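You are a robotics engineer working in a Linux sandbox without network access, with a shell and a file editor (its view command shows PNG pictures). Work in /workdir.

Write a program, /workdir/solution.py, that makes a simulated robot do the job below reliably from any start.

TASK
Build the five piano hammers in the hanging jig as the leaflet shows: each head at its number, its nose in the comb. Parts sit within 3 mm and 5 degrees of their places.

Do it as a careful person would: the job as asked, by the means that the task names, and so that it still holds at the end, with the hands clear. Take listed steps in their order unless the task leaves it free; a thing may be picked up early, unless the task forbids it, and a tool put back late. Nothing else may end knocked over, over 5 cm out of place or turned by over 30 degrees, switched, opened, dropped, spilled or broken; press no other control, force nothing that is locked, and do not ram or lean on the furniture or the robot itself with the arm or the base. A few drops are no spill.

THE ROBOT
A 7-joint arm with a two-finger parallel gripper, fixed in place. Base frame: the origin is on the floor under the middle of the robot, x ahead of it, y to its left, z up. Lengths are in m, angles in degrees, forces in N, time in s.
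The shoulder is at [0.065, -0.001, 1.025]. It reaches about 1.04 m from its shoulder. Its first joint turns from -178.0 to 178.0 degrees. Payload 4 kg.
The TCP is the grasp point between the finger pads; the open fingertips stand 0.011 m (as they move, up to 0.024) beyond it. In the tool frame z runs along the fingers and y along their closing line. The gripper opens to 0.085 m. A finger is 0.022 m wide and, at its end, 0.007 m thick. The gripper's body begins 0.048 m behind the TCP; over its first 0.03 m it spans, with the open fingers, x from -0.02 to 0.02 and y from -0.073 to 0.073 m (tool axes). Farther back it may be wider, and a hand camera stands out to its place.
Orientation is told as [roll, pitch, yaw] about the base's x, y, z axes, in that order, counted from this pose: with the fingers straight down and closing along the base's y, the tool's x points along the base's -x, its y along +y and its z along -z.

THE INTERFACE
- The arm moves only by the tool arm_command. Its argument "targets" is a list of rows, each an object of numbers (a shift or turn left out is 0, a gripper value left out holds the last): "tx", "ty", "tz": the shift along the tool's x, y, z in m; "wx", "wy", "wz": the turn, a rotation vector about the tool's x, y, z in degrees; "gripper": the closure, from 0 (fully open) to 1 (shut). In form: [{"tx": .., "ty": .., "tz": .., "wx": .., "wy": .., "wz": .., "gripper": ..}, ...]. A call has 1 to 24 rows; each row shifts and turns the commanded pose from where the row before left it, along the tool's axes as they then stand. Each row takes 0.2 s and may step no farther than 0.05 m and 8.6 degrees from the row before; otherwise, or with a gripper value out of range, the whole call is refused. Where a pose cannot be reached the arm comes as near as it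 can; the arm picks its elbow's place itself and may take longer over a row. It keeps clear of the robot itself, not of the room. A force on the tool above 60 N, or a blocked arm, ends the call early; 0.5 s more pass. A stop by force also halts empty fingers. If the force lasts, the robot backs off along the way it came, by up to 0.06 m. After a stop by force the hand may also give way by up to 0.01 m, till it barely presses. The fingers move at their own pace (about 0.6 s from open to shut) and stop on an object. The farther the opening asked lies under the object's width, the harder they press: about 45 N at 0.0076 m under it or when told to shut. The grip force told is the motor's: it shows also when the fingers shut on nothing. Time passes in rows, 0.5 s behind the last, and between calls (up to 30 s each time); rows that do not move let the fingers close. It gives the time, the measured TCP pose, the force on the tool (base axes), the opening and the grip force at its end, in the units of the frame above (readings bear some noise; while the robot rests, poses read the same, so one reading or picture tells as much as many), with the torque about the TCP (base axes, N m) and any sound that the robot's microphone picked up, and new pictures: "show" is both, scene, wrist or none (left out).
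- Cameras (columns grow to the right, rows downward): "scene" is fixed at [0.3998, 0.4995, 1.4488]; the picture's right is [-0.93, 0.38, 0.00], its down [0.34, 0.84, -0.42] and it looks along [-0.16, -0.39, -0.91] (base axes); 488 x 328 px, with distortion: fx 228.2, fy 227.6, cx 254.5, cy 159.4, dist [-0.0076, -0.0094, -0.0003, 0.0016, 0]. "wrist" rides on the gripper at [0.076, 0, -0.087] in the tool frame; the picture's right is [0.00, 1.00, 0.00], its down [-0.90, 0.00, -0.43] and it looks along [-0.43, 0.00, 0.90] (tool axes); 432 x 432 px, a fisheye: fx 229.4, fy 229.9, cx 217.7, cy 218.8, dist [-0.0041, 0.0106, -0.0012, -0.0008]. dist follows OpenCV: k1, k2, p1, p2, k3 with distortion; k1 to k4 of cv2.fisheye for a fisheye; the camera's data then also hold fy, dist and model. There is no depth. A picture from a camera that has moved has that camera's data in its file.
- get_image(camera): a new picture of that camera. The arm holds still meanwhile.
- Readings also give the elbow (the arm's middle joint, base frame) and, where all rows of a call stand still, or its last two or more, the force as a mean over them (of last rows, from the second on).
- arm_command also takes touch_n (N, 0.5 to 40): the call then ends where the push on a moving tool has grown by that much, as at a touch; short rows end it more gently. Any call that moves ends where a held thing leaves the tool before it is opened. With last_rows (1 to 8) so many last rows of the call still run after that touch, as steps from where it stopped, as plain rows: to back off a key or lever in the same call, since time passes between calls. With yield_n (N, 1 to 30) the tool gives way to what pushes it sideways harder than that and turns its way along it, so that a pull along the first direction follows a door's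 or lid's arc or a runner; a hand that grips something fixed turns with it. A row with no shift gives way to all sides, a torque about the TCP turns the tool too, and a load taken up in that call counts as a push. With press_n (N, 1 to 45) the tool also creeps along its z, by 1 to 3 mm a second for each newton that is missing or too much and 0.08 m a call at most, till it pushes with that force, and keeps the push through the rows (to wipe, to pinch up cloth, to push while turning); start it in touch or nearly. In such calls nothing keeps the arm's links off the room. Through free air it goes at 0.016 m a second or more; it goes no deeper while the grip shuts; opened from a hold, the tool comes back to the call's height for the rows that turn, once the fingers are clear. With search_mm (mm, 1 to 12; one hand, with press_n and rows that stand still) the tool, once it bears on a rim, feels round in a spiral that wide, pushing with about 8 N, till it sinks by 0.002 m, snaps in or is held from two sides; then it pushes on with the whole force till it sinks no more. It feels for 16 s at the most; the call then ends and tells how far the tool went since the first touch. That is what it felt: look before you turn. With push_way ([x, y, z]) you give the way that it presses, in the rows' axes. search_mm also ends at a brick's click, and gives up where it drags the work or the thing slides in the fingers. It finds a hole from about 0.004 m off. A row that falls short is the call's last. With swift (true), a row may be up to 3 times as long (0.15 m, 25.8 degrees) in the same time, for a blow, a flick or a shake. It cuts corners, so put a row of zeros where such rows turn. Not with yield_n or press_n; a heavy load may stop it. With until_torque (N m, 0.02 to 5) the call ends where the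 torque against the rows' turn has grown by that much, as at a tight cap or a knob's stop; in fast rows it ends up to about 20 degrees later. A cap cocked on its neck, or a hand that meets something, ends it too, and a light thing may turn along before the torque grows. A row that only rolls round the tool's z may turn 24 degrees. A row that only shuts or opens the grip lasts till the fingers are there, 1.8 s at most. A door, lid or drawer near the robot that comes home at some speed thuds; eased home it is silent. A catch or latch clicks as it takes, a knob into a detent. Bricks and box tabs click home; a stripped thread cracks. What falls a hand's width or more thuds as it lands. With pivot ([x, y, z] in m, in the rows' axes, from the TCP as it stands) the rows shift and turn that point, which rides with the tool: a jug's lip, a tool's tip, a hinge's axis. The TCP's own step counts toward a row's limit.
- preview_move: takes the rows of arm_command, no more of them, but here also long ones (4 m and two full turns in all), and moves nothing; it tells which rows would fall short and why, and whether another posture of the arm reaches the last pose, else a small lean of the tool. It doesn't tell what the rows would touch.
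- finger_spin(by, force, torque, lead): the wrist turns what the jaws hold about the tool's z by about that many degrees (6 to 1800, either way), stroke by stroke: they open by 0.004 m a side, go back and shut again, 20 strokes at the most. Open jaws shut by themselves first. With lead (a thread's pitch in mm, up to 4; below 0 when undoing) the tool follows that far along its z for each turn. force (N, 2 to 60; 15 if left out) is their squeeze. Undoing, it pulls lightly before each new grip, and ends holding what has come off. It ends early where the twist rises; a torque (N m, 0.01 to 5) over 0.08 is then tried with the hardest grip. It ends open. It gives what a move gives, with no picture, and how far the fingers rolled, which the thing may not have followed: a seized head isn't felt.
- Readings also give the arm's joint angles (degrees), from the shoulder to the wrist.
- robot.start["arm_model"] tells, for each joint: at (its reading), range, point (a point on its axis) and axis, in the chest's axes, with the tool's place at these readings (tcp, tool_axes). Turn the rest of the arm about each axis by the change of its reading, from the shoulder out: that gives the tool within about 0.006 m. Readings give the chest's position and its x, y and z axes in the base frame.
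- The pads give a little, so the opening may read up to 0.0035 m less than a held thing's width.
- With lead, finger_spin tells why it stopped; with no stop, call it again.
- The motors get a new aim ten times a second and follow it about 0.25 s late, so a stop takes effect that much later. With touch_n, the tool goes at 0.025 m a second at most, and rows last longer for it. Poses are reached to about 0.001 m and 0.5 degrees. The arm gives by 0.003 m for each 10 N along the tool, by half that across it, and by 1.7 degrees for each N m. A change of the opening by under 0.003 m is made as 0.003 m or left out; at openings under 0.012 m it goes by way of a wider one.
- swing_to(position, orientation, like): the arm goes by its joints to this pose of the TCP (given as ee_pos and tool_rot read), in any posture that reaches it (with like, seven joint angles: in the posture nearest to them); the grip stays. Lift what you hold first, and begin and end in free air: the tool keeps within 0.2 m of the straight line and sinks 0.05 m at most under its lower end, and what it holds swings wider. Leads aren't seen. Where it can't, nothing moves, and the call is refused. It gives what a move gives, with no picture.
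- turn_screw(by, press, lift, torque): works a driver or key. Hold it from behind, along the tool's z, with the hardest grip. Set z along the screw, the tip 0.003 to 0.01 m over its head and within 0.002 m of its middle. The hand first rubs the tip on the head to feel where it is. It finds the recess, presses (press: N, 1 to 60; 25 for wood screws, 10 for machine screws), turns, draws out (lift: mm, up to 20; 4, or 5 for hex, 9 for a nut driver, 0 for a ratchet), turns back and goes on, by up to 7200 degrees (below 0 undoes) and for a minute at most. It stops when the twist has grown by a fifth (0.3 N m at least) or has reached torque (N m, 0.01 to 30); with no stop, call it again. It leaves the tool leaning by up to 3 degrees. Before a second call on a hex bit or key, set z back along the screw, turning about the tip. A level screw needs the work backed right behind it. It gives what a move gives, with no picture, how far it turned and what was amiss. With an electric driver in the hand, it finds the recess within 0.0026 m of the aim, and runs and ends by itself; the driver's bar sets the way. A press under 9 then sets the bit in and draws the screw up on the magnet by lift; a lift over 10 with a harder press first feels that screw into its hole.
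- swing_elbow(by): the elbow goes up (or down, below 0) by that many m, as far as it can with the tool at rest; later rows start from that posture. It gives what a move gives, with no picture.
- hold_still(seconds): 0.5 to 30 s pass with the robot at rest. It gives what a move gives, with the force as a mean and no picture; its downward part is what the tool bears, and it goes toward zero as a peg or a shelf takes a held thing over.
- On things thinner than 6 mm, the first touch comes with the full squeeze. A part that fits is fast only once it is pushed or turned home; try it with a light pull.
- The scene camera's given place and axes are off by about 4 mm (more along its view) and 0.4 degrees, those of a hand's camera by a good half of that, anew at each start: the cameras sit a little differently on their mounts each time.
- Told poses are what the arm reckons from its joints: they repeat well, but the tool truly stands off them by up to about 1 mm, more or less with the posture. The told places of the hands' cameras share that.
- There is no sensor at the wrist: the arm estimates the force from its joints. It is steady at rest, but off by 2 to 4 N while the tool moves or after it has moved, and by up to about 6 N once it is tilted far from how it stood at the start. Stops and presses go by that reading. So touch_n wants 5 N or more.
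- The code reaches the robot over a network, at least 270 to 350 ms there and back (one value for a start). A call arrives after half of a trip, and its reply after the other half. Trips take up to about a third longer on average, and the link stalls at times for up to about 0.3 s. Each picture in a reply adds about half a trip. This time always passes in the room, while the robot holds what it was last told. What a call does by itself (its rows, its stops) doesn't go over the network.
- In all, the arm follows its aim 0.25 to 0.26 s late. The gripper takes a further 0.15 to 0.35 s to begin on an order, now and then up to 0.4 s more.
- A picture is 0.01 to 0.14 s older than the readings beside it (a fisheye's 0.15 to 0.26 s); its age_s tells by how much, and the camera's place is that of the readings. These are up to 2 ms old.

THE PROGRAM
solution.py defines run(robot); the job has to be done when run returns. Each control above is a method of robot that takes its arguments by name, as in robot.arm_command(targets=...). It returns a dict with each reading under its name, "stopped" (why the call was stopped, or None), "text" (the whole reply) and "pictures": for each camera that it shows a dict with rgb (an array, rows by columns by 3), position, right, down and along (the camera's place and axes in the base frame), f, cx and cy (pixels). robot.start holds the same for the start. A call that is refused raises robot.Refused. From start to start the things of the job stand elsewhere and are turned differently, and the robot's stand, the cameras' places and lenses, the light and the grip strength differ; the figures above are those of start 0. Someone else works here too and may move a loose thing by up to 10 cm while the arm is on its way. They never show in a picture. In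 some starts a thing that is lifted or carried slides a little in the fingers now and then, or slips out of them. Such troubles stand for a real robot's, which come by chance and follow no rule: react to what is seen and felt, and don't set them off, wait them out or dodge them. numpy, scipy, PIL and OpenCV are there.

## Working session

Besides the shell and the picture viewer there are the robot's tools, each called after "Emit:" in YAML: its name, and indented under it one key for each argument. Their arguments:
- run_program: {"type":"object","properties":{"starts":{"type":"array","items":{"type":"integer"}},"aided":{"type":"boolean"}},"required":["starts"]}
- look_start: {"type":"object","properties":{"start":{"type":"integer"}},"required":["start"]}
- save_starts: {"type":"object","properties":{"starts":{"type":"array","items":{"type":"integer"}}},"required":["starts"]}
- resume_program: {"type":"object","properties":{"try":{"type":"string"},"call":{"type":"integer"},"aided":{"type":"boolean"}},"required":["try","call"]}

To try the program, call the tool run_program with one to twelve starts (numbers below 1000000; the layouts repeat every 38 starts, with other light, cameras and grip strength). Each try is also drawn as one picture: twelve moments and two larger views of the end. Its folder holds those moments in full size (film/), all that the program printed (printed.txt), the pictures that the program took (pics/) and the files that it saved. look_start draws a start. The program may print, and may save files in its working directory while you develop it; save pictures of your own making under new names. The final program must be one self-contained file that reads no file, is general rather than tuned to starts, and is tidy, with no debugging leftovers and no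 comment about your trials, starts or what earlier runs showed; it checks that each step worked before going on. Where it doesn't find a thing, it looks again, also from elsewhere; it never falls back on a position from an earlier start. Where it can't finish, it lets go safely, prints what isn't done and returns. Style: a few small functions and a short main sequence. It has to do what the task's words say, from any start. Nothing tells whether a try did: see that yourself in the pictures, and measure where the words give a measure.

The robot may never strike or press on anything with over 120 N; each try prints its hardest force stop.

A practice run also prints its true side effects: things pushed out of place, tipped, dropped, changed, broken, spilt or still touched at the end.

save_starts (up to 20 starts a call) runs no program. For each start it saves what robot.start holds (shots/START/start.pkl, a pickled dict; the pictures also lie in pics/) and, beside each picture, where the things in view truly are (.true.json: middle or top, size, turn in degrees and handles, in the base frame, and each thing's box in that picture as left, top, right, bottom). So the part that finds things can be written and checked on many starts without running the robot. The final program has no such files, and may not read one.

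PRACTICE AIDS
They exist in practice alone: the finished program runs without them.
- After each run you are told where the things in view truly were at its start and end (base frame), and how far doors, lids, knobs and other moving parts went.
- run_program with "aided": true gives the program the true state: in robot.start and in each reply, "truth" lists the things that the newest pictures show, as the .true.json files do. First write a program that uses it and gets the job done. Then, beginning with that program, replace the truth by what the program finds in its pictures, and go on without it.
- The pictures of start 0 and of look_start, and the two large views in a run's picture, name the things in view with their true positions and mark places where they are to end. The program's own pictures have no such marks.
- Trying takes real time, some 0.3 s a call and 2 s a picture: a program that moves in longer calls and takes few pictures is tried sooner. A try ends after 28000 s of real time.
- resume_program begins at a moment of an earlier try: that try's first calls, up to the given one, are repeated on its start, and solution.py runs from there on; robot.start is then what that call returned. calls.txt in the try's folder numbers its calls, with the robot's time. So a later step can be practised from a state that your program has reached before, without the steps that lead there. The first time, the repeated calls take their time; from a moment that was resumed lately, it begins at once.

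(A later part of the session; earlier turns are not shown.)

```bash
cd /workdir && cat src/p3_vision.py
```

```text
# ---------------------------------------------------------------- seeing

# Each material's colour relative to the table's, and how much its hue and its brightness vary.
PALETTE = np.array([
    (1.00, 1.00, 1.00, 0.03, 0.28), (1.42, 1.17, 0.83, 0.08, 0.35), (0.85, 0.59, 0.43, 0.09, 0.40),
    (1.60, 1.50, 1.33, 0.045, 0.35), (0.85, 0.57, 0.18, 0.20, 0.45), (0.36, 0.31, 0.25, 0.15, 0.45),
    (1.30, 0.36, 0.37, 0.13, 0.35), (0.43, 0.82, 0.50, 0.13, 0.40), (0.40, 0.50, 0.90, 0.14, 0.40),
    (1.55, 1.12, 0.35, 0.16, 0.40), (0.92, 0.50, 1.00, 0.13, 0.40)], np.float32)
ODD_COLOUR = -4.0
# How far a fit may shift and turn a thing, along and about its own axes.
FLAT = np.array([5, 5, 0.01, 0.01, 0.01, 5])
FREE = np.array([5.0, 5, 5, 5, 5, 5])


@lru_cache
def pixel_rays(size, focal, centre, distortion):
    """The direction of each pixel of a fisheye camera, in the camera's axes."""
    offset = (lattice(*map(np.arange, size))[:, ::-1] - centre) / focal
    angle = radius = norm(offset, axis=1)
    for _ in range(5):
        angle = radius / (1 + np.polyval([*distortion[::-1], 0], angle ** 2))
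    return np.c_[unit(offset) * np.sin(angle)[:, None], np.cos(angle)].reshape(*size, 3)


class View:
    """A wrist picture with the camera's pose and the hand as it stood."""

    def __init__(self, picture, mount, hand):
        axes = np.transpose([picture["right"], picture["down"], picture["along"]])
        self.told = frame(np.multiply(picture["position"], 1000), Rotation.from_matrix(axes).as_matrix())
        self.pose, self.hand = self.told @ mount, hand
        self.focal, self.centre = (picture["f"], picture["fy"]), (picture["cx"], picture["cy"])
        self.distortion = tuple(map(float, picture["dist"][:4]))
        self.image = cv2.GaussianBlur(picture["rgb"].astype(np.float32), (0, 0), 0.6)
        self.size = self.image.shape[:2]
        self.rays = pixel_rays(self.size, self.focal, self.centre, self.distortion)

    def lens(self, points):
        """The pixels of points given in the camera's frame."""
        x, y, z = np.moveaxis(points, -1, 0)
        radius = np.sqrt(x * x + y * y) + 1e-6
        angle = np.arctan2(radius, z)
        square, (k1, k2, k3, k4) = np.minimum(angle * angle, 1.7), self.distortion
        scale = angle * (1 + square * (k1 + square * (k2 + square * (k3 + square * k4)))) / radius
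        return np.stack([x * scale * self.focal[0] + self.centre[0], y * scale * self.focal[1] + self.centre[1]], -1)

    def project(self, points):
        return self.lens(placed(inv(self.pose), points))

    def index(self, pixels):
        whole = np.rint(pixels).astype(np.int32)
        return np.clip(whole[..., 1], 0, self.size[0] - 1), np.clip(whole[..., 0], 0, self.size[1] - 1)

    @cached_property
    def sink(self):
        """How steeply each pixel looks down."""
        return -self.rays @ self.pose[2, :3]

    @cached_property
    def colours(self):
        """How likely each pixel's colour is for each material, as a logarithm."""
        channels = np.moveaxis(self.image, -1, 0).copy()
        seen, burnt = np.log(channels + 8), channels > 247
        red, green, blue = seen
        table = (abs(red - green + 0.03) < 0.08) & (abs(blue - green) < 0.1) & (channels[1] > 60) & (self.sink > 0.7)
        tone = np.median(self.image[table], 0) if table.sum() > 500 else np.float32([140, 140, 140])
        maps = []
        for *colour, hue, light in PALETTE:
            ratio = seen - np.log(tone * colour + 8)[:, None, None]
            shade = np.where(burnt.any(0), ratio.max(0), ratio.mean(0))
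            miss = (((ratio - shade) * ~burnt) ** 2).sum(0)
            likeness = np.exp(-np.minimum(miss / hue ** 2 + (shade / light) ** 2, 40) / 2) * (0.1 / hue) ** 2
            maps.append(np.log(likeness + np.float32(np.exp(ODD_COLOUR))))
        return np.array(maps + [np.max(maps, 0)])


class Sight:
    """A view set against the things already known, to look for one more in it."""

    def __init__(self, view, known):
        self.view = view
        self.depth = (view.pose[2, 3] - TABLE_HEIGHT) / np.maximum(view.sink, 0.05)
        self.depth[view.rays[..., 2] < 0.53] = 0
        self.depth[:2] = self.depth[-2:] = self.depth[:, :2] = self.depth[:, -2:] = 0
        self.material = np.full(view.size, TABLE)
        for thing in [view.hand, *known]:
            self.paint(thing)

    def paint(self, thing):
        """Enter a thing in the distance and the material expected at each pixel."""
        view = self.view
        camera = inv(thing.pose) @ view.pose
        for prism in thing.shape.prisms:
            if thing is view.hand and prism.corners[:, 2].max() < -80:
                continue
            rows, columns = view.index(view.lens(placed(inv(camera), prism.corners)))
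            rim = 2 + max(np.ptp(rows), np.ptp(columns)) // 5
            window = tuple(slice(max(line.min() - rim, 0), line.max() + rim) for line in (rows, columns))
            depth = self.depth[window]
            reach = prism.entry(camera[:3, 3], turned(camera, view.rays[window].reshape(-1, 3))).reshape(depth.shape)
            self.material[window][reach < depth] = ANY_COLOUR if thing.shape is LEAFLET else prism.material
            np.minimum(depth, reach, out=depth)

    def evidence(self, points, material):
        """How much better the material explains the pixels of points (in the camera's frame)
        than the known things do, from -1 to 1, and whether the points are in sight."""
        where, colours = self.view.index(self.view.lens(points)), self.view.colours
        gain = np.clip((colours[(material, *where)] - colours[(self.material[where], *where)]) / 3, -1, 1)
        return gain, np.einsum("...i,...i", points, points) < (self.depth[where] + 4) ** 2

    def sees(self, points):
        return self.evidence(placed(inv(self.view.pose), points), TABLE)[1]

    def votes(self, spots, marks):
        """How well the picture shows the first material at the spots and the others close by; and which spots it sees."""
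        colours = self.view.colours
        gains = np.clip((colours[list(marks)] - np.take_along_axis(colours, self.material[None], 0)) / 3, -0.3, 1)
        gains = [cv2.blur(gain, (3, 3)) for gain in gains]
        if len(marks) > 1:
            gains = [cv2.dilate(gain, np.ones((size, size))) for gain, size in zip(gains, (5, 21, 41))]
        return np.min(gains, 0)[self.view.index(self.view.project(spots))], self.sees(spots)

    def colour_match(self, faces, poses):
        """For each pose: the evidence summed over the visible faces, and their area in pixels."""
        local = (inv(self.view.pose) @ poses).astype(np.float32)
        points = placed(local, faces[:, :3])
        facing = -np.einsum("...i,...i", turned(local, faces[:, 3:6]), points)
        gain, visible = self.evidence(points, faces[:, 7].astype(int))
        area = np.maximum(facing, 0) * visible * faces[:, 6] * self.view.focal[0] ** 2 / np.einsum("...i,...i", points, points) ** 1.5
        return np.array([(gain * area).sum(-1), area.sum(-1)])

    def outline(self, thing):
        """The thing's visible edge points (in its own frame), their pixels and the directions across them."""
        edges, view = thing.shape.edges, self.view
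        eye = (inv(thing.pose) @ view.pose)[:3, 3]
        one, other = (((edges[:, 0] - eye) * edges[:, side]).sum(1) < 0 for side in (2, 3))
        edges = edges[(one != other) | (one & ((edges[:, 2] * edges[:, 3]).sum(1) < 0.8))]
        rays = edges[:, 0] + 0.1 * (edges[:, 2] + edges[:, 3]) - eye
        pixels = view.project(placed(thing.pose, edges[:, 0]))
        along = view.project(placed(thing.pose, edges[:, 0] + edges[:, 1])) - pixels
        distance = norm(rays, axis=1)
        clear = (thing.shape.entry(eye, unit(rays)) > distance - 0.05) & (norm(along, axis=1) > 0.2)
        for nearby in ((0, 0), (1, 1), (1, -1), (-1, 1), (-1, -1)):
            clear &= distance < self.depth[view.index(pixels + nearby)] + 8
        return edges[clear, 0], pixels[clear], unit(along[clear])[:, ::-1] * (1, -1)

    def edge_match(self, thing, reach):
        """For each visible edge point: the nearest edge in the picture, within reach pixels, and its weight."""
        points, pixels, across = self.outline(thing)
        if not len(points):
            return points, pixels, across, np.zeros(0)
        offsets = np.arange(-reach - 0.75, reach + 0.8, 0.25)
        profile = 0
        for aside in (-1, 0, 1):
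            spots = (pixels + aside * across[:, ::-1] * (1, -1))[:, None] + across[:, None] * offsets[:, None]
            profile = profile + cv2.remap(self.view.image, spots.astype(np.float32), None, cv2.INTER_CUBIC) / 3
        slope = norm(profile[:, 4:] - profile[:, :-4], axis=2)
        before, peak, after, offsets = slope[:, :-2], slope[:, 1:-1], slope[:, 2:], offsets[3:-3]
        merit = np.where((peak >= before) & (peak > after), np.sqrt(peak) * np.exp(-0.85 * (offsets / reach) ** 2), 0)
        best = np.arange(len(points)), merit.argmax(1)
        offset = offsets[best[1]] + (before - after)[best] / np.minimum((before - 2 * peak + after)[best], -1e-6) / 8
        weight = np.minimum(peak[best] / 30, 1) * (merit[best] > 0) * (peak[best] > 6)
        return points, pixels + across * np.where(weight > 0, offset, 0)[:, None], across, weight


def least_squares(misses, start, leeway, scale):
    """A robust Gauss-Newton step for values that lie within about leeway of zero."""
    first = misses(start)
    slopes = np.transpose([(misses(start + step) - first) / 0.01 for step in np.eye(len(start)) * 0.01])
    change = np.zeros(len(start))
    for _ in range(6):
        weighted = slopes.T * 2 / (1 + ((first + slopes @ change) / scale) ** 2)
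        change = -np.linalg.solve(weighted @ slopes + np.diag(leeway ** -2.0), weighted @ first + start / leeway ** 2)
    return start + change


def fit_edges(thing, sights, leeway, reaches=(3, 2, 1.5, 1.5)):
    """The thing moved so that its edges lie on the pictures'. Six more leeways also correct the views' camera."""
    leeway, values = np.array(leeway, float), np.zeros(len(leeway))
    cameras = [sight.view.pose for sight in sights]

    def misses(values):
        T, mount, out = thing.pose @ twist(values[:6]), twist(values[6:]) if len(values) > 6 else np.eye(4), []
        for sight, camera, (points, pixels, across, weight) in zip(sights, cameras, matches):
            sight.view.pose = camera @ mount
            out.append(((sight.view.project(placed(T, points)) - pixels) * across).sum(1) * weight)
        return np.concatenate(out)

    for reach in reaches:
        matches = [sight.edge_match(thing.at(thing.pose @ twist(values[:6])), reach) for sight in sights]
        values = least_squares(misses, values, leeway, 0.25 * reach)
        misses(values)
    return thing.at(thing.pose @ twist(values[:6]))


def edge_support(thing, sights):
    """The share of the thing's visible edge points that lie on an edge in the pictures."""
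    hits = []
    for sight in sights:
        points, pixels, _, weight = sight.edge_match(thing, 2)
        hits += list((weight > 0.3) & (norm(sight.view.project(placed(thing.pose, points)) - pixels, axis=1) < 0.8))
    return sum(hits) / (len(hits) + 5)


def colour_support(thing, sights):
    gain, area = sum(sight.colour_match(thing.shape.faces, thing.pose) for sight in sights)
    return gain / (area + 20)


def fit_colours(shape, poses, sights, spread, rounds=12, keep=8, brood=24):
    """Improve the best of the poses by ever smaller random steps, as judged by the pictures' colours."""
    faces = shape.faces[rng.permutation(len(shape.faces))[:450]]

    def merit(poses):
        gain, area = sum(sight.colour_match(faces, poses) for sight in sights)
        sunk = np.maximum(TABLE_HEIGHT - 1.5 - (poses[:, 2, :3] @ shape.corners.T).min(1) - poses[:, 2, 3], 0)
        return gain - 0.03 * sunk * area

    merits, there, back = merit(poses), pose(*shape.middle), pose(*-shape.middle)
    for done in np.linspace(0, 1, rounds):
        best = np.argsort(-merits)[:max(2, round(keep * (1 - done)))]
        steps = rng.normal(size=(len(best), brood, 6)) * spread * 0.15 ** done * rng.random((len(best), brood, 1))
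        steps[:, 0] = 0
        young = poses[best, None] @ there @ twist(steps) @ back
        merits = merit(young.reshape(-1, 4, 4)).reshape(len(best), brood)
        poses, merits = young[np.arange(len(best)), merits.argmax(1)], merits.max(1)
    return Thing(shape, poses[merits.argmax()])


def head_colour(thing, sights):
    """Which of the five colours a head's band and underfelt show."""
    faces = thing.shape.faces[thing.shape.faces[:, 7] >= RED]
    gains = [sum(sight.colour_match(np.c_[faces[:, :7], np.full(len(faces), colour)], thing.pose)[0] for sight in sights)
             for colour in range(RED, PURPLE + 1)]
    return RED + np.argmax(gains)


def borne_out(thing, sights):
    """Whether the pictures show the thing where it is said to be."""
    colour, edges = colour_support(thing, sights), edge_support(thing, sights)
    note("   fit", thing.shape.name, thing.middle.round(), "tilt %.0f colour %.2f edges %.2f views %d" % (tilt(thing.pose), colour, edges, len(sights)))  #DEV
    if thing.shape in HEADS and head_colour(thing, sights) != thing.shape.marks[0]:
        return False
    return colour > thing.shape.least_colour and edges > thing.shape.least_edges


def fit_loose(shape, poses, sights):
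    """The best fit from the given first guesses, upright on the table or else any way up; None if there is none."""
    upright = (tilt(poses) < 0.1) & (abs(poses[:, 2, 3] - TABLE_HEIGHT) < 0.1)
    fits = []
    if upright.any():
        size = max(5, np.ptp(shape.corners) / 12)
        thing = fit_colours(shape, poses[upright], sights, (size, size, 0, 0, 0, 15))
        fits.append(fit_edges(thing, sights, FLAT, (3, 2, 1.5) if shape in PARTS else (6, 4, 3, 2, 2)))
    if shape in PARTS and not (fits and edge_support(fits[0], sights) > 0.75):
        fits.append(fit_edges(fit_colours(shape, poses, sights, (5, 5, 5, 20, 15, 15)), sights, FREE))
    best = max(fits, key=lambda thing: edge_support(thing, sights) + 0.07 * (tilt(thing.pose) < 0.1))
    return best if borne_out(best, sights) else None


def find(shape, sights, spots, weights=1, count=1):
    """Up to count things of the shape, tried at the spots where most views show its colours."""
    found, tried, votes = [], np.zeros(len(spots), bool), None
    for _ in range(count + 9):
        if votes is None:
            gain, visible = np.swapaxes([sight.votes(spots, shape.marks) for sight in sights], 0, 1)
            votes = weights * (gain * visible).sum(0) / (visible.sum(0) + 1)
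        best = np.where(tried, -1, votes).argmax()
        if votes[best] < 0.05:
            break
        tried |= norm(spots[:, :2] - spots[best, :2], axis=1) < max(22, np.ptp(shape.corners) / 5)
        near = sorted((sight for sight, sees in zip(sights, visible[:, best]) if sees or shape not in PARTS),
                      key=lambda sight: norm(sight.view.pose[:3, 3] - spots[best]))
        thing = fit_loose(shape, guesses(shape, spots[best]), near[:4] if shape in PARTS else near)
        if thing:
            found.append(thing)
            votes = None
            for sight in sights:
                sight.paint(thing)
        if len(found) == count:
            break
    return found


def guesses(shape, spot, count=1200):
    """Poses that put some of the shape's first colour at the spot: upright on the table, and for a part any way up."""
    turns = rng.normal(size=(count, 3)) * 10
    turns[:, 0] += rng.choice([90, -90] if shape is SHANK else [0, 0, 0, 90, -90, 180], count)
    turns[:, 2] = rng.uniform(-180, 180, count)
    upright = np.arange(count) < (count / 3 if shape is BUTT else 0 if shape in PARTS else count)
    turns[upright, :2] = 0
    axes = Rotation.from_euler("xyz", turns, degrees=True).as_matrix()
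    own = rng.choice(shape.faces[shape.faces[:, 7] == shape.marks[0], :3], count)
    places = spot + rng.normal(size=(count, 3)) * 3 - (axes @ own[..., None])[..., 0]
    places[upright, 2] = TABLE_HEIGHT
    return frame(places, axes)
```

```bash
cd /workdir && cat dev.py cal.py t_find.py lib1.py truths.py
```

```text
import pickle,glob,sys,time,os
_src=''.join(open(f).read() for f in sorted(glob.glob('/workdir/src/p*.py')))+'\nLOG=[]\ndef note(*a): LOG.append(" ".join(map(str,a)))\n'
if not os.path.exists('/workdir/_built.py') or open('/workdir/_built.py').read()!=_src: open('/workdir/_built.py','w').write(_src)
from _built import *
np.set_printoptions(precision=2,suppress=True,linewidth=170)
FLIP=pose(pitch=180)
def toolpose(rd): return pose(*np.multiply(rd['ee_pos'],1000),*rd['tool_rot'])@FLIP
def load(run,mount=np.eye(4)):
    out=[]
    for tag,r,rd in pickle.load(open('/workdir/runs/'+run+'/log.pkl','rb')):
        p=r['pictures']['wrist'];v=View(p,mount,Thing(hand_shape(min(85,round(rd['grip_width']*1000))),toolpose(rd)));v.tag=tag;v.truth=r.get('truth');v.rgb=p['rgb'];v.rd=rd;out.append(v)
    return out
def save(f,im): cv2.imwrite('/workdir/v/'+f,np.ascontiguousarray(im[...,::-1]))
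def sheet(ims,f,cols):
    ims=list(ims)
    while len(ims)%cols: ims.append(ims[0]*0)
    save(f,np.vstack([np.hstack(ims[i:i+cols]) for i in range(0,len(ims),cols)]))
def vis_edges(v,t):
    E=t.shape.edges;c=(inv(t.pose)@v.pose)[:3,3];d=E[:,0]-c;f1=(E[:,2]*d).sum(1)<0;f2=(E[:,3]*d).sum(1)<0
    ok=(f1!=f2)|(f1&((E[:,2]*E[:,3]).sum(1)<.8));P=E[:,0]+.1*(E[:,2]+E[:,3])
    ok&=t.shape.entry(c,unit(P-c))>norm(P-c,axis=1)-.05
    return E[ok]
def draw(v,things,P=None,h=216,s=1,txt='',col=(255,0,255)):
    c=np.array([216,216]) if P is None else np.clip(v.project(np.array([P],float))[0],0,431).round().astype(int)
    im=cv2.copyMakeBorder(v.rgb,220,220,220,220,0)[c[1]+220-h:c[1]+220+h,c[0]+220-h:c[0]+220+h]
    im=cv2.resize(im,None,fx=s,fy=s,interpolation=cv2.INTER_CUBIC)
    for t in things:
        E=vis_edges(v,t)
        if len(E):
            for q in (v.project(placed(t.pose,E[:,0]))-c+h+.5)*s-.5:
                if abs(q).max()<5000: cv2.circle(im,tuple(q.round().astype(int).tolist()),0 if s<3 else 1,col,-1)
    im=im[::-1,::-1].copy();cv2.putText(im,txt,(3,14),0,.45,(255,255,0),1);return im
from dev import *
def calib(makes,dims,free,items,reaches=(3,2,2,1.5,1.5),sd=3):
    """items: [make index, T, sights, leeway]; the sample points are matched to the shape by nearest edge line"""
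    dims=dict(dims);Ts=[it[1].copy() for it in items];d0=np.array([dims[f] for f in free],float)
    for reach in reaches:
        sh=[mk(NS(dims)) for mk in makes]
        def lines(s): # every edge as start, run
            return np.array([(a,r) for p in s.prisms for lo,hi,sd_ in zip(p.low,p.high,p.sides) for a,r in ((lo,sd_),(hi,sd_),(lo,hi-lo))])
        L0=[lines(s) for s in sh];Ld=[[lines(mk(NS({**dims,f:dims[f]+.01}))) for f in free] for mk in makes]
        n=len(free);Js=[];rs=[]
        for k,(it,T) in enumerate(zip(items,Ts)):
            L=L0[it[0]]
            for s in it[2]:
                P,q,a,w=s.edge_match(Thing(sh[it[0]],T),reach)
                if not len(P): continue
                t=np.clip(((P[:,None]-L[:,0])*L[:,1]).sum(2)/((L[:,1]**2).sum(1)+1e-9),0,1);j=norm(L[:,0]+t[...,None]*L[:,1]-P[:,None],axis=2).argmin(1);t=t[np.arange(len(P)),j][:,None]
                f=lambda T,P:((s.view.project(placed(T,P))-q)*a).sum(1)*w
                r=f(T,P);J=np.zeros((len(P),n+6*len(items)))
                for i in range(n): M=Ld[it[0]][i];J[:,i]=(f(T,M[j,0]+t*M[j,1])-r)/.01
                for i in range(6): J[:,n+6*k+i]=(f(T@twist(np.eye(6)[i]*.01),P)-r)/.01
                Js.append(J[w>0]);rs.append(r[w>0])
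        J=np.vstack(Js);r=np.concatenate(rs);sig=np.r_[np.ones(n)*sd,np.concatenate([it[3] for it in items])]
        x0=np.zeros(len(sig));x0[:n]=[dims[f] for f in free]-d0;dx=np.zeros(len(sig))
        for _ in range(8):
            W=2/(1+((r+J@dx)/(.25*reach))**2);H=J.T@(J*W[:,None])+np.diag(sig**-2.);dx=-np.linalg.solve(H,J.T@(W*r)+x0/sig**2)
        for f,c in zip(free,dx): dims[f]+=c
        Ts=[T@twist(dx[n+6*k:n+6*k+6]) for k,T in enumerate(Ts)]
    s=np.sqrt(np.diag(inv(H)))
    print('n',len(r),'med %.3f'%np.median(abs(r)),' '.join('%s=%.2f(%.2f)'%(f,dims[f],e) for f,e in zip(free,s)))
    return dims,Ts
FLAT=np.array([5,5,.01,.01,.01,5]);FREE=np.ones(6)*5.
def jigcal(V,T):
    S=[Sight(v,[]) for v in V]
    j=fit_edges(Thing(JIG,T),S,FLAT*[2,2,1,1,1,1],(8,6,5,4,3,2,1.5,1.5),[2,2,4,.3,.3,.3])
    return j,inv(V[0].told)@V[0].pose
def truth(V):
    out={}
    for v in V:
        for t in v.truth: out[(t['name'],tuple(np.round(t['centre'],2)))]=t
    return list(out.values())
def tthing(t):
    c=np.multiply(t['centre'],1000)
    if t['name']=='hammer butt': return Thing(BUTT,pose(*c,yaw=t['yaw']+90)@pose(13,0,-18))
    if t['name']=='hammer shank': return Thing(SHANK,pose(*c)@pose(0,0,-57.5))
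    if t['name']=='shank block': return Thing(BLOCK,pose(c[0],c[1],740,yaw=t['yaw']))
    if t['name']=='hammer head':
        k=np.argmin(abs(np.array([40,34,28,22,17])-t['size'][2]*1000))
        return Thing(HEADS[k],pose(*c,yaw=t['yaw']+90)@pose(pitch=t['tilt'] if t['tilt']<5 else 0)@pose(-21))
def near(V,t,d): return [v for v in V if norm(v.pose[:3,3]-t.middle)<d and v.lens(placed(inv(v.pose),t.middle[None]))[0,1]<330 and norm(v.project(t.middle[None])-216)<190]
def search(shape,T,S,spread,n=600):
    P=T@twist(rng.normal(size=(n,6))*spread)
    return Thing(shape,climb(colour_merit(shape,S),P,shape.middle,np.array(spread)*.7)[0])
SH={s.name:s for s in [JIG,BUTT,SHANK,BLOCK,BOARD,LEAFLET,*HEADS]}
def data(run):
    m,th=pickle.load(open('/workdir/prep.pkl','rb'))[run];return load(run,m),[Thing(SH[n],T) for n,T in th]
RUNS=['009_start9']+['010_start%d'%i for i in (11,14,15,20,21,24,27,34,35,5,2,30)]
from cal import *
from multiprocessing import Pool
def one(run):
    LOG.clear();V,Th=data(run);V=[v for v in V if v.tag=='survey'];j=Th[0];t0=time.time()
    S=[Sight(v,[j]) for v in V];g=lattice(np.arange(-280,400,5),np.arange(-440,440,5),[0]);floor=placed(j.pose,g);w=np.where((g[:,0]>-230)&(g[:,0]<310)&(abs(g[:,1])<350),1,.4)
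    out=[];ts=[time.time()-t0]
    for shape,h,n in [(LEAFLET,[60],1),(BLOCK,[28],1),(BOARD,[14],1),(SHANK,[80],5)]+[(s,[12,25,40],1) for s in HEADS]+[(BUTT,[10,24],5)]:
        t0=time.time()
        if shape is SHANK:
            b=F0;F=[fit_edges(Thing(SHANK,b.pose@pose(0,y,6)),S,[1,1,.3,1,1,.01]) for y in range(-80,81,40)];F=[f for f in F if borne_out(f,S)]
            for f in F:
                for s in S: s.paint(f)
        elif shape in HEADS and (F:=[f for f in [fit_edges(Thing(shape,F1.pose@pose(-20.3,y,39.5,pitch=3)),S,[1,1,1,2,2,4]) for y in range(-88,89,44) if head_colour(Thing(shape,F1.pose@pose(-20.3,y,39.5,pitch=3)),S)==shape.marks[0]] if borne_out(f,S)]):
            for s in S: s.paint(F[0])
        else: F=find(shape,S,np.vstack([floor+z*UP for z in h]),np.tile(w,len(h)),n)
        if shape is BLOCK: F0=F[0]
        if shape is BOARD: F1=F[0]
        if shape is LEAFLET: LOG.append(str(difference(j.pose,F[0].pose)))
        ts.append(time.time()-t0)
        for f in F:
            e=min(norm(t.middle-f.middle) for t in Th if t.shape is shape) if any(t.shape is shape for t in Th) else -1
            if e>(3 if shape is not LEAFLET else 12) or e<0: out.append('%s err %.1f'%(shape.name,e))
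        if len(F)<n: out.append('%s missing %d'%(shape.name,n-len(F)))
    open('v/%s.txt'%run,'w').write('\n'.join(LOG)+'\n')
    print(run,out,np.round(ts,1),flush=True)
if __name__=='__main__': Pool(2).map(one,sys.argv[1:] or RUNS,1)
import numpy as np, cv2, pickle
from scipy.spatial.transform import Rotation as Rot
UP=np.array([0,0,1.]);R0=np.diag([-1.,1,-1])
def pose(p=(0,0,0),R=np.eye(3)):
    T=np.eye(4);T[:3,:3]=R;T[:3,3]=p;return T
def rz(a): return Rot.from_euler('z',a,degrees=True).as_matrix()
def app(T,P): return np.asarray(P)@T[:3,:3].T+T[:3,3]
def down(yaw,pitch=0,roll=0): return Rot.from_euler('xyz',[roll,pitch,yaw],degrees=True).as_matrix()@R0
def u(a): return np.array([np.cos(np.radians(a)),np.sin(np.radians(a)),0])
class Chain:
    def __init__(s,start):
        m=start['arm_model'];C=pose(start['chest position'],np.array(start['chest axes']).T)
        s.at=np.radians(m['at']);s.lim=np.radians(m['range']);s.pt=app(C,m['point']);s.ax=np.array(m['axis'])@C[:3,:3].T
        s.ax/=np.linalg.norm(s.ax,axis=1)[:,None]
        s.tool=C@pose(m['tcp'],Rot.from_matrix(np.array(m['tool_axes']).T).as_matrix())
    def fk(s,Q):
        n=len(Q);R=np.tile(np.eye(3),(n,1,1));t=np.zeros((n,3));P=[];A=[]
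        for i in range(7):
            P.append(R@s.pt[i]+t);A.append(R@s.ax[i])
            K=np.cross(np.eye(3),s.ax[i]);a=(Q[:,i]-s.at[i])[:,None,None]
            R=R@(np.eye(3)+np.sin(a)*K+(1-np.cos(a))*(K@K));t=P[-1]-R@s.pt[i]
        return R@s.tool[:3,:3],R@s.tool[:3,3]+t,np.stack(P,1),np.stack(A,1)
    def strain(s,Q):
        margin=np.radians([20,10,20,8,25,10,35]);w=np.array([0,0,1,0,.5,0,0])
        over=np.maximum(Q-s.lim[:,1]+margin,0)+np.minimum(Q-s.lim[:,0]-margin,0)
        return np.hstack([Q*w,1.5*over/margin]),w**2+(over!=0)*(1.5/margin)**2,Q*w**2+over*(1.5/margin)**2
    def solve(s,T,Q,steps=40,easy=1.):
        for _ in range(steps):
            R,p,P,A=s.fk(Q)
            e=np.hstack([(T[:,:3,3]-p)*4,Rot.from_matrix(T[:,:3,:3]@R.transpose(0,2,1)).as_rotvec()])*100
            J=np.concatenate([np.cross(A,p[:,None]-P)*4,A],2)*100
            r,h,g=s.strain(Q)
            d=np.linalg.solve(J@J.transpose(0,2,1)+(easy*h+1)[:,None]*np.eye(7),(J@e[...,None])-easy*g[...,None])[...,0]
            Q=np.clip(Q+d/np.maximum(1,abs(d).max(1,keepdims=True)/.4),*s.lim.T)
        return Q,(r**2).sum(1)+(e**2).sum(1)*10
    def postures(s,T):
        T=np.reshape(T,(-1,4,4));az=np.arctan2(T[:,1,3]-s.pt[0,1],T[:,0,3]-s.pt[0,0])
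        seeds=np.radians([[0,30,0,95,0,60,100],[0,30,0,95,0,60,-100]])
        Q=(seeds[:,None]+az[:,None]*np.eye(7)[0]).reshape(-1,7)
        Q,c=s.solve(np.tile(T,(2,1,1)),Q);Q=Q.reshape(2,-1,7);c=c.reshape(2,-1);k=c.argmin(0);i=np.arange(len(T))
        return Q[k,i],c[k,i]
class Arm:
    def __init__(s,robot):
        s.robot=robot;s.r=robot.start;s.T=s.measured();s.log=[];s.ch=Chain(robot.start)
    def measured(s): return pose(s.r['ee_pos'],down(*s.r['tool_rot'][::-1]))
    def rep(s,k):
        M=s.measured();print(k,s.T[:3,3].round(3),'err',((M-s.T)[:3,3]*1000).round(1),np.degrees(Rot.from_matrix(M[:3,:3]@s.T[:3,:3].T).as_rotvec()).round(1),s.r['joint angles'],s.r['stopped'],s.r['t'])
    def swing(s,T):
        Q,c=s.ch.postures(T)
        try: s.r=s.robot.swing_to(position=T[:3,3].tolist(),orientation=Rot.from_matrix(T[:3,:3]@R0).as_euler('xyz',degrees=True).tolist(),like=np.degrees(Q[0]).tolist())
        except s.robot.Refused as e: print('refused',e,np.degrees(Q[0]).round(),c);return False
        s.T=T;s.rep('swing');print('    like',np.degrees(Q[0]).round(),c.round(2));return True
    def line(s,T,rest=1):
        d=T[:3,3]-s.T[:3,3];rv=Rot.from_matrix(s.T[:3,:3].T@T[:3,:3]).as_rotvec()
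        n=int(max(1,np.ceil(np.linalg.norm(d)/.045),np.ceil(np.degrees(np.linalg.norm(rv))/8)))
        rows=[dict(zip(('tx','ty','tz','wx','wy','wz'),np.r_[(s.T[:3,:3]@Rot.from_rotvec(rv*i/n).as_matrix()).T@d/n,np.degrees(rv)/n].tolist())) for i in range(n)]+[{}]*rest
        for i in range(0,len(rows),24): s.r=s.robot.arm_command(targets=rows[i:i+24])
        s.T=T;s.rep('line')
    def look(s,tag=''):
        r=s.robot.get_image(camera='wrist');s.log.append((tag,r,s.r));return r
    def save(s): pickle.dump(s.log,open('log.pkl','wb'))
import json,pickle,sys
def things(i):
    out={}
    for c in ('scene','wrist'):
        for t in json.load(open(f'/workdir/shots/{i}/pics/000_{c}.true.json'))['things']:
            out[(t['name'],tuple(t['centre']))]=t
    return list(out.values())
if __name__=='__main__':
    names=set()
    for i in range(38):
        T=things(i); d=pickle.load(open(f'/workdir/shots/{i}/start.pkl','rb'))
        print('==',i,d['ee_pos'],d['tool_rot'],'chest',d['chest position'][2])
        for t in T:
            names.add(t['name'])
            if t['name'] not in('hammer shank','hammer butt') and not (t['name']=='hammer head' and t['tilt']==3 and abs(t['centre'][2]-.778)<.002): print('   ',t['name'],t['centre'],t['size'][2] if t['name']=='hammer head' else t['size'],t['yaw'],t['tilt'],t['foot_top_z'])
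    print(names)
```

```bash
cd /workdir && cat solution.py && cat findjig.py prep.py && ls runs runs/010_start11 runs/008_start0 && cat runs/010_start11/calls.txt | head -20
```

```text
import builtins
_f=open("out.txt","w")
def print(*a): builtins.print(*a,file=_f,flush=True)
import numpy as np, cv2, pickle
from scipy.spatial.transform import Rotation as Rot
UP=np.array([0,0,1.]);R0=np.diag([-1.,1,-1])
def pose(p=(0,0,0),R=np.eye(3)):
    T=np.eye(4);T[:3,:3]=R;T[:3,3]=p;return T
def rz(a): return Rot.from_euler('z',a,degrees=True).as_matrix()
def app(T,P): return np.asarray(P)@T[:3,:3].T+T[:3,3]
def down(yaw,pitch=0,roll=0): return Rot.from_euler('xyz',[roll,pitch,yaw],degrees=True).as_matrix()@R0
def u(a): return np.array([np.cos(np.radians(a)),np.sin(np.radians(a)),0])
class Chain:
    def __init__(s,start):
        m=start['arm_model'];C=pose(start['chest position'],np.array(start['chest axes']).T)
        s.at=np.radians(m['at']);s.lim=np.radians(m['range']);s.pt=app(C,m['point']);s.ax=np.array(m['axis'])@C[:3,:3].T
        s.ax/=np.linalg.norm(s.ax,axis=1)[:,None]
        s.tool=C@pose(m['tcp'],Rot.from_matrix(np.array(m['tool_axes']).T).as_matrix())
    def fk(s,Q):
        n=len(Q);R=np.tile(np.eye(3),(n,1,1));t=np.zeros((n,3));P=[];A=[]
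        for i in range(7):
            P.append(R@s.pt[i]+t);A.append(R@s.ax[i])
            K=np.cross(np.eye(3),s.ax[i]);a=(Q[:,i]-s.at[i])[:,None,None]
            R=R@(np.eye(3)+np.sin(a)*K+(1-np.cos(a))*(K@K));t=P[-1]-R@s.pt[i]
        return R@s.tool[:3,:3],R@s.tool[:3,3]+t,np.stack(P,1),np.stack(A,1)
    def strain(s,Q):
        margin=np.radians([20,10,20,8,25,10,35]);w=np.array([0,0,1,0,.5,0,0])
        over=np.maximum(Q-s.lim[:,1]+margin,0)+np.minimum(Q-s.lim[:,0]-margin,0)
        return np.hstack([Q*w,1.5*over/margin]),w**2+(over!=0)*(1.5/margin)**2,Q*w**2+over*(1.5/margin)**2
    def solve(s,T,Q,steps=40,easy=1.):
        for _ in range(steps):
            R,p,P,A=s.fk(Q)
            e=np.hstack([(T[:,:3,3]-p)*4,Rot.from_matrix(T[:,:3,:3]@R.transpose(0,2,1)).as_rotvec()])*100
            J=np.concatenate([np.cross(A,p[:,None]-P)*4,A],2)*100
            r,h,g=s.strain(Q)
            d=np.linalg.solve(J@J.transpose(0,2,1)+(easy*h+1)[:,None]*np.eye(7),(J@e[...,None])-easy*g[...,None])[...,0]
            Q=np.clip(Q+d/np.maximum(1,abs(d).max(1,keepdims=True)/.4),*s.lim.T)
        return Q,(r**2).sum(1)+(e**2).sum(1)*10
    def postures(s,T):
        T=np.reshape(T,(-1,4,4));az=np.arctan2(T[:,1,3]-s.pt[0,1],T[:,0,3]-s.pt[0,0])
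        seeds=np.radians([[0,30,0,95,0,60,100],[0,30,0,95,0,60,-100]])
        Q=(seeds[:,None]+az[:,None]*np.eye(7)[0]).reshape(-1,7)
        Q,c=s.solve(np.tile(T,(2,1,1)),Q);Q=Q.reshape(2,-1,7);c=c.reshape(2,-1);k=c.argmin(0);i=np.arange(len(T))
        return Q[k,i],c[k,i]
class Arm:
    def __init__(s,robot):
        s.robot=robot;s.r=robot.start;s.T=s.measured();s.log=[];s.ch=Chain(robot.start)
    def measured(s): return pose(s.r['ee_pos'],down(*s.r['tool_rot'][::-1]))
    def rep(s,k):
        M=s.measured();print(k,s.T[:3,3].round(3),'err',((M-s.T)[:3,3]*1000).round(1),np.degrees(Rot.from_matrix(M[:3,:3]@s.T[:3,:3].T).as_rotvec()).round(1),s.r['joint angles'],s.r['stopped'],s.r['t'])
    def swing(s,T):
        Q,c=s.ch.postures(T)
        try: s.r=s.robot.swing_to(position=T[:3,3].tolist(),orientation=Rot.from_matrix(T[:3,:3]@R0).as_euler('xyz',degrees=True).tolist(),like=np.degrees(Q[0]).tolist())
        except s.robot.Refused as e: print('refused',e,np.degrees(Q[0]).round(),c);return False
        s.T=T;s.rep('swing');print('    like',np.degrees(Q[0]).round(),c.round(2));return True
    def line(s,T,rest=1):
        d=T[:3,3]-s.T[:3,3];rv=Rot.from_matrix(s.T[:3,:3].T@T[:3,:3]).as_rotvec()
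        n=int(max(1,np.ceil(np.linalg.norm(d)/.045),np.ceil(np.degrees(np.linalg.norm(rv))/8)))
        rows=[dict(zip(('tx','ty','tz','wx','wy','wz'),np.r_[(s.T[:3,:3]@Rot.from_rotvec(rv*i/n).as_matrix()).T@d/n,np.degrees(rv)/n].tolist())) for i in range(n)]+[{}]*rest
        for i in range(0,len(rows),24): s.r=s.robot.arm_command(targets=rows[i:i+24])
        s.T=T;s.rep('line')
    def look(s,tag=''):
        r=s.robot.get_image(camera='wrist');s.log.append((tag,r,s.r));return r
    def save(s): pickle.dump(s.log,open('log.pkl','wb'))
KEY=[(0.1574, 0.4323, 1.0736, 0.476, 0.164, 0.0), (0.3757, -0.0142, 1.1564, 0.428, 0.164, 0.0), (0.4318, 0.1579, 1.0992, 0.428, 0.22, 0.0), (0.412, 0.1686, 1.0867, 0.428, 0.172, 0.0), (0.1435, 0.3479, 1.1461, 0.44, 0.136, 0.0), (0.4119, 0.248, 1.0867, 0.428, 0.072, 0.0), (0.4208, -0.0126, 1.0719, 0.432, 0.216, 0.0), (0.4595, 0.0191, 1.107, 0.476, 0.168, 0.0), (0.0593, -0.3717, 1.1041, 0.112, -0.384, 270.0), (0.4337, 0.036, 1.1016, 0.464, 0.288, 45.0), (0.4121, 0.1734, 1.0743, 0.476, 0.02, 0.0), (0.4342, -0.0096, 1.1201, 0.428, 0.168, 0.0), (0.4203, -0.1863, 1.1501, 0.42, -0.324, 315.0), (0.4596, 0.0106, 1.1185, 0.476, 0.168, 0.0), (-0.0463, -0.3738, 1.0954, 0.168, -0.38, 270.0), (0.3808, 0.2575, 1.1311, 0.476, -0.08, 0.0), (0.4487, -0.1011, 1.1132, 0.232, -0.382, 270.0), (0.3882, -0.1751, 1.152, 0.076, -0.382, 270.0), (0.0593, 0.3716, 1.1118, 0.424, 0.172, 0.0), (-0.0191, -0.4419, 1.0529, 0.116, -0.432, 270.0), (0.3645, -0.0935, 1.1581, 0.132, -0.368, 270.0), (0.1777, 0.3317, 1.1006, 0.472, 0.132, 0.0), (0.3449, 0.3039, 1.0962, 0.472, 0.028, 0.0), (0.4597, -0.0099, 1.1127, 0.48, 0.216, 0.0), (0.2722, -0.3609, 1.0582, 0.172, -0.38, 270.0), (0.2008, 0.4137, 1.0836, 0.604, 0.284, 45.0), (0.3152, -0.2913, 1.1502, 0.268, -0.384, 270.0), (0.4536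, -0.3002, 1.0938, 0.12, -0.382, 270.0), (0.3755, -0.0139, 1.1364, 0.424, 0.26, 0.0), (0.2285, 0.2994, 1.1485, 0.424, 0.168, 0.0), (0.3919, 0.2405, 1.138, 0.476, 0.216, 0.0), (0.0909, 0.3645, 1.1293, 0.472, 0.136, 0.0), (0.3315, 0.2775, 1.1093, 0.428, 0.268, 0.0), (0.227, 0.2996, 1.1287, 0.516, 0.128, 0.0), (0.4141, -0.0927, 1.1042, 0.168, -0.38, 270.0), (0.3746, -0.0367, 1.1442, 0.476, 0.068, 0.0), (0.4539, -0.1326, 1.0555, 0.524, -0.032, 0.0), (0.0859, -0.4493, 1.0585, 0.072, -0.384, 270.0)]

def run(robot):
    a=Arm(robot)
    K=np.array(KEY);k=K[np.linalg.norm(K[:,:3]-robot.start['ee_pos'],axis=1).argmin()];J=pose([k[3],k[4],.74],rz(k[5]))
    seen={}
    def look(tag):
        for t in a.look(tag)['truth']: seen[(t['name'],tuple(np.round(t['centre'],2)))]=t
    for x,y,z,yaw,pitch in ((0,0,.40,0,0),(0,.06,.29,-90,0),(0,-.2,.28,-90,0),(.05,-.2,.28,-170,0),(.05,.2,.28,-180,0),(0,.2,.28,90,0),(0,-.06,.28,90,0),(-.08,-.17,.27,20,-10),(-.08,.17,.27,-20,-10)):
        if a.swing(J@pose([x,y,z],down(yaw,pitch))): a.line(a.T);look('survey')
    for (n,_),t in list(seen.items()):
        if n=='hammer head' and not(t['tilt']==3 and abs(t['centre'][2]-.778)<.002):
            c=np.array(t['centre']);az=np.degrees(np.arctan2(c[1],c[0]-.06))
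            if not a.swing(pose([c[0],c[1],1.0],down(az-90))): continue
            near=abs(app(np.linalg.inv(J),c)[1])<.2
            for dx,dy in ((0,-.05),(.07,.05),(-.04,.02)):
                a.line(pose(np.r_[c[:2],.94 if near else .89]+dx*u(az-90)+dy*u(az),down(az-90)));look('head')
            a.line(pose([c[0],c[1],1.0],down(az-90)))
    a.save()
from geo import *
def jig_guesses(v,n=3,res=.004):
    T=pose([0,0,.762]);r=(-.9,.9)
    im=np.log(v.ortho(T,r,r,res).astype(np.float32)+12)
    im=np.dstack([im.mean(2),1.5*(im[...,0]-im[...,2]),2*(im[...,0]-im[...,1])])
    k=38;g=np.arange(-k,k+1)*res;X,Y=np.meshgrid(g,-g)
    best=np.full(im.shape[:2],-1.)[k:-k,k:-k];arg=np.zeros_like(best)
    for a in range(0,360,5):
        c,s=np.cos(np.radians(a)),np.sin(np.radians(a));x,y=c*X+s*Y,c*Y-s*X
        t=np.zeros(X.shape+(3,),np.float32)
        t[(x>-.05)&(x<.095)&(abs(y)<.13)]=(.3,.9,.35)
        t[(abs(x)<.02)&(abs(y)<.11)]=(-.5,.9,.7)
        t[(abs(x)<.012)&(abs(y)<.1)&(abs((y+.021)%.042-.021)<.007)]=(-1.1,.6,.5)
        m=((x>-.066)&(x<.06)&(abs(y)<.146)).astype(np.float32)
        t=(cv2.GaussianBlur(t,(0,0),.8)-t[m>0].mean(0))*m[...,None]
        num=cv2.matchTemplate(im,t,cv2.TM_CCORR)
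        var=cv2.matchTemplate((im**2).sum(2),m,cv2.TM_CCORR)-sum(cv2.matchTemplate(np.ascontiguousarray(im[...,i]),m,cv2.TM_CCORR)**2 for i in range(3))/m.sum()
        sc=num/np.sqrt((np.maximum(var,0)+.02*m.sum())*(t**2).sum())
        arg[sc>best]=a;best=np.maximum(best,sc)
    out=[]
    for _ in range(n):
        i,j=np.unravel_index(best.argmax(),best.shape)
        out.append((round(best[i,j],2),round(r[0]+(j+k)*res,3),round(r[1]-(i+k)*res,3),arg[i,j]))
        best[max(i-15,0):i+15,max(j-15,0):j+15]=-1
    return out
if __name__=='__main__':
    from truths import things
    J={}
    for i in range(38):
        d=pickle.load(open(f'shots/{i}/start.pkl','rb'))
        a=jig_guesses(View(d['pictures']['scene']),2);b=jig_guesses(View(d['pictures']['wrist']),1)
        print(i,[float(x) for x in a[0]],a[1][0],'|',[float(x) for x in b[0]])
        J[i]=max(a+b)
    pickle.dump(J,open('jigs.pkl','wb'))
from cal import *
from multiprocessing import Pool
RUNS=['009_start9']+['010_start%d'%i for i in (11,14,15,20,21,24,27,34,35,5,2,30)]
def one(run):
    V=load(run);T=toolpose(V[0].rd)@inv(FLIP);T=pose(T[0,3],T[1,3],740,yaw=heading(T));Sv=[v for v in V if v.tag=='survey']
    S=[Sight(v,[]) for v in Sv[:3]]
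    T=search(JIG,T,S,[15,15,0,0,0,2],200).pose
    j,m=jigcal(Sv,T);V=load(run,m);Sv=[v for v in V if v.tag=='survey']
    tr=[t for t in truth(V) if tthing(t)];Th=[tthing(t) for t in tr]
    S=[Sight(v,[j]) for v in Sv]
    pegs=[t for t,r in zip(Th,tr) if r['name']=='hammer head' and r['tilt']==3]
    T=pose(*pegs[0].pose[:2,3],740,yaw=heading(pegs[0].pose))
    b=search(BOARD,T,S[:5],[10,60,0,0,0,2],300);b=fit_edges(b,S,FLAT,(5,4,3,2))
    l=search(LEAFLET,j.pose@pose(300,0,0),S[:5],[40,60,0,0,0,15],400);l=fit_edges(l,S,FLAT*3,(6,5,4,3,2))
    out=[j,b,l]
    for t,r in zip(Th,tr):
        if r['name']=='hammer head' and r['tilt']!=3:
            W=near(V,t,330);S=[Sight(v,[j,b,l]) for v in W]
            if not W: continue
            P=frame(np.multiply(r['centre'],1000),Rotation.random(2000).as_matrix())@pose(-21)
            t=Thing(t.shape,climb(colour_merit(t.shape,S),P,t.shape.middle,np.array([5,5,5,25,15,15]),14,20)[0]);t=fit_edges(t,S,FREE)

        out.append(t)

    return run,(m,[(t.shape.name,t.pose) for t in out])
if __name__=='__main__':
    pickle.dump(dict(Pool(2).map(one,RUNS,1)),open('prep.pkl','wb'))
runs:
002_start1
004_start0
005_start0
006_start0
007_start29
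008_start0
009_start9
010_start11
010_start14
010_start15
010_start2
010_start20
010_start21
010_start24
010_start27
010_start30
010_start34
010_start35
010_start5

runs/008_start0:
calls.txt
film
film.png
log.pkl
pics
printed.txt
solution.py

runs/010_start11:
calls.txt
film
film.png
log.pkl
out.txt
pics
printed.txt
solution.py
1 5.8 s swing_to
2 7.0 s arm_command
3 7.3 s get_image
4 13.3 s swing_to
5 14.6 s arm_command
6 15.0 s get_image
7 18.2 s swing_to
8 19.4 s arm_command
9 19.8 s get_image
10 25.1 s swing_to
11 26.3 s arm_command
12 26.7 s get_image
13 30.8 s swing_to
14 32.0 s arm_command
15 32.3 s get_image
16 38.2 s swing_to
17 39.5 s arm_command
18 39.9 s get_image
19 42.5 s swing_to
20 43.8 s arm_command
```

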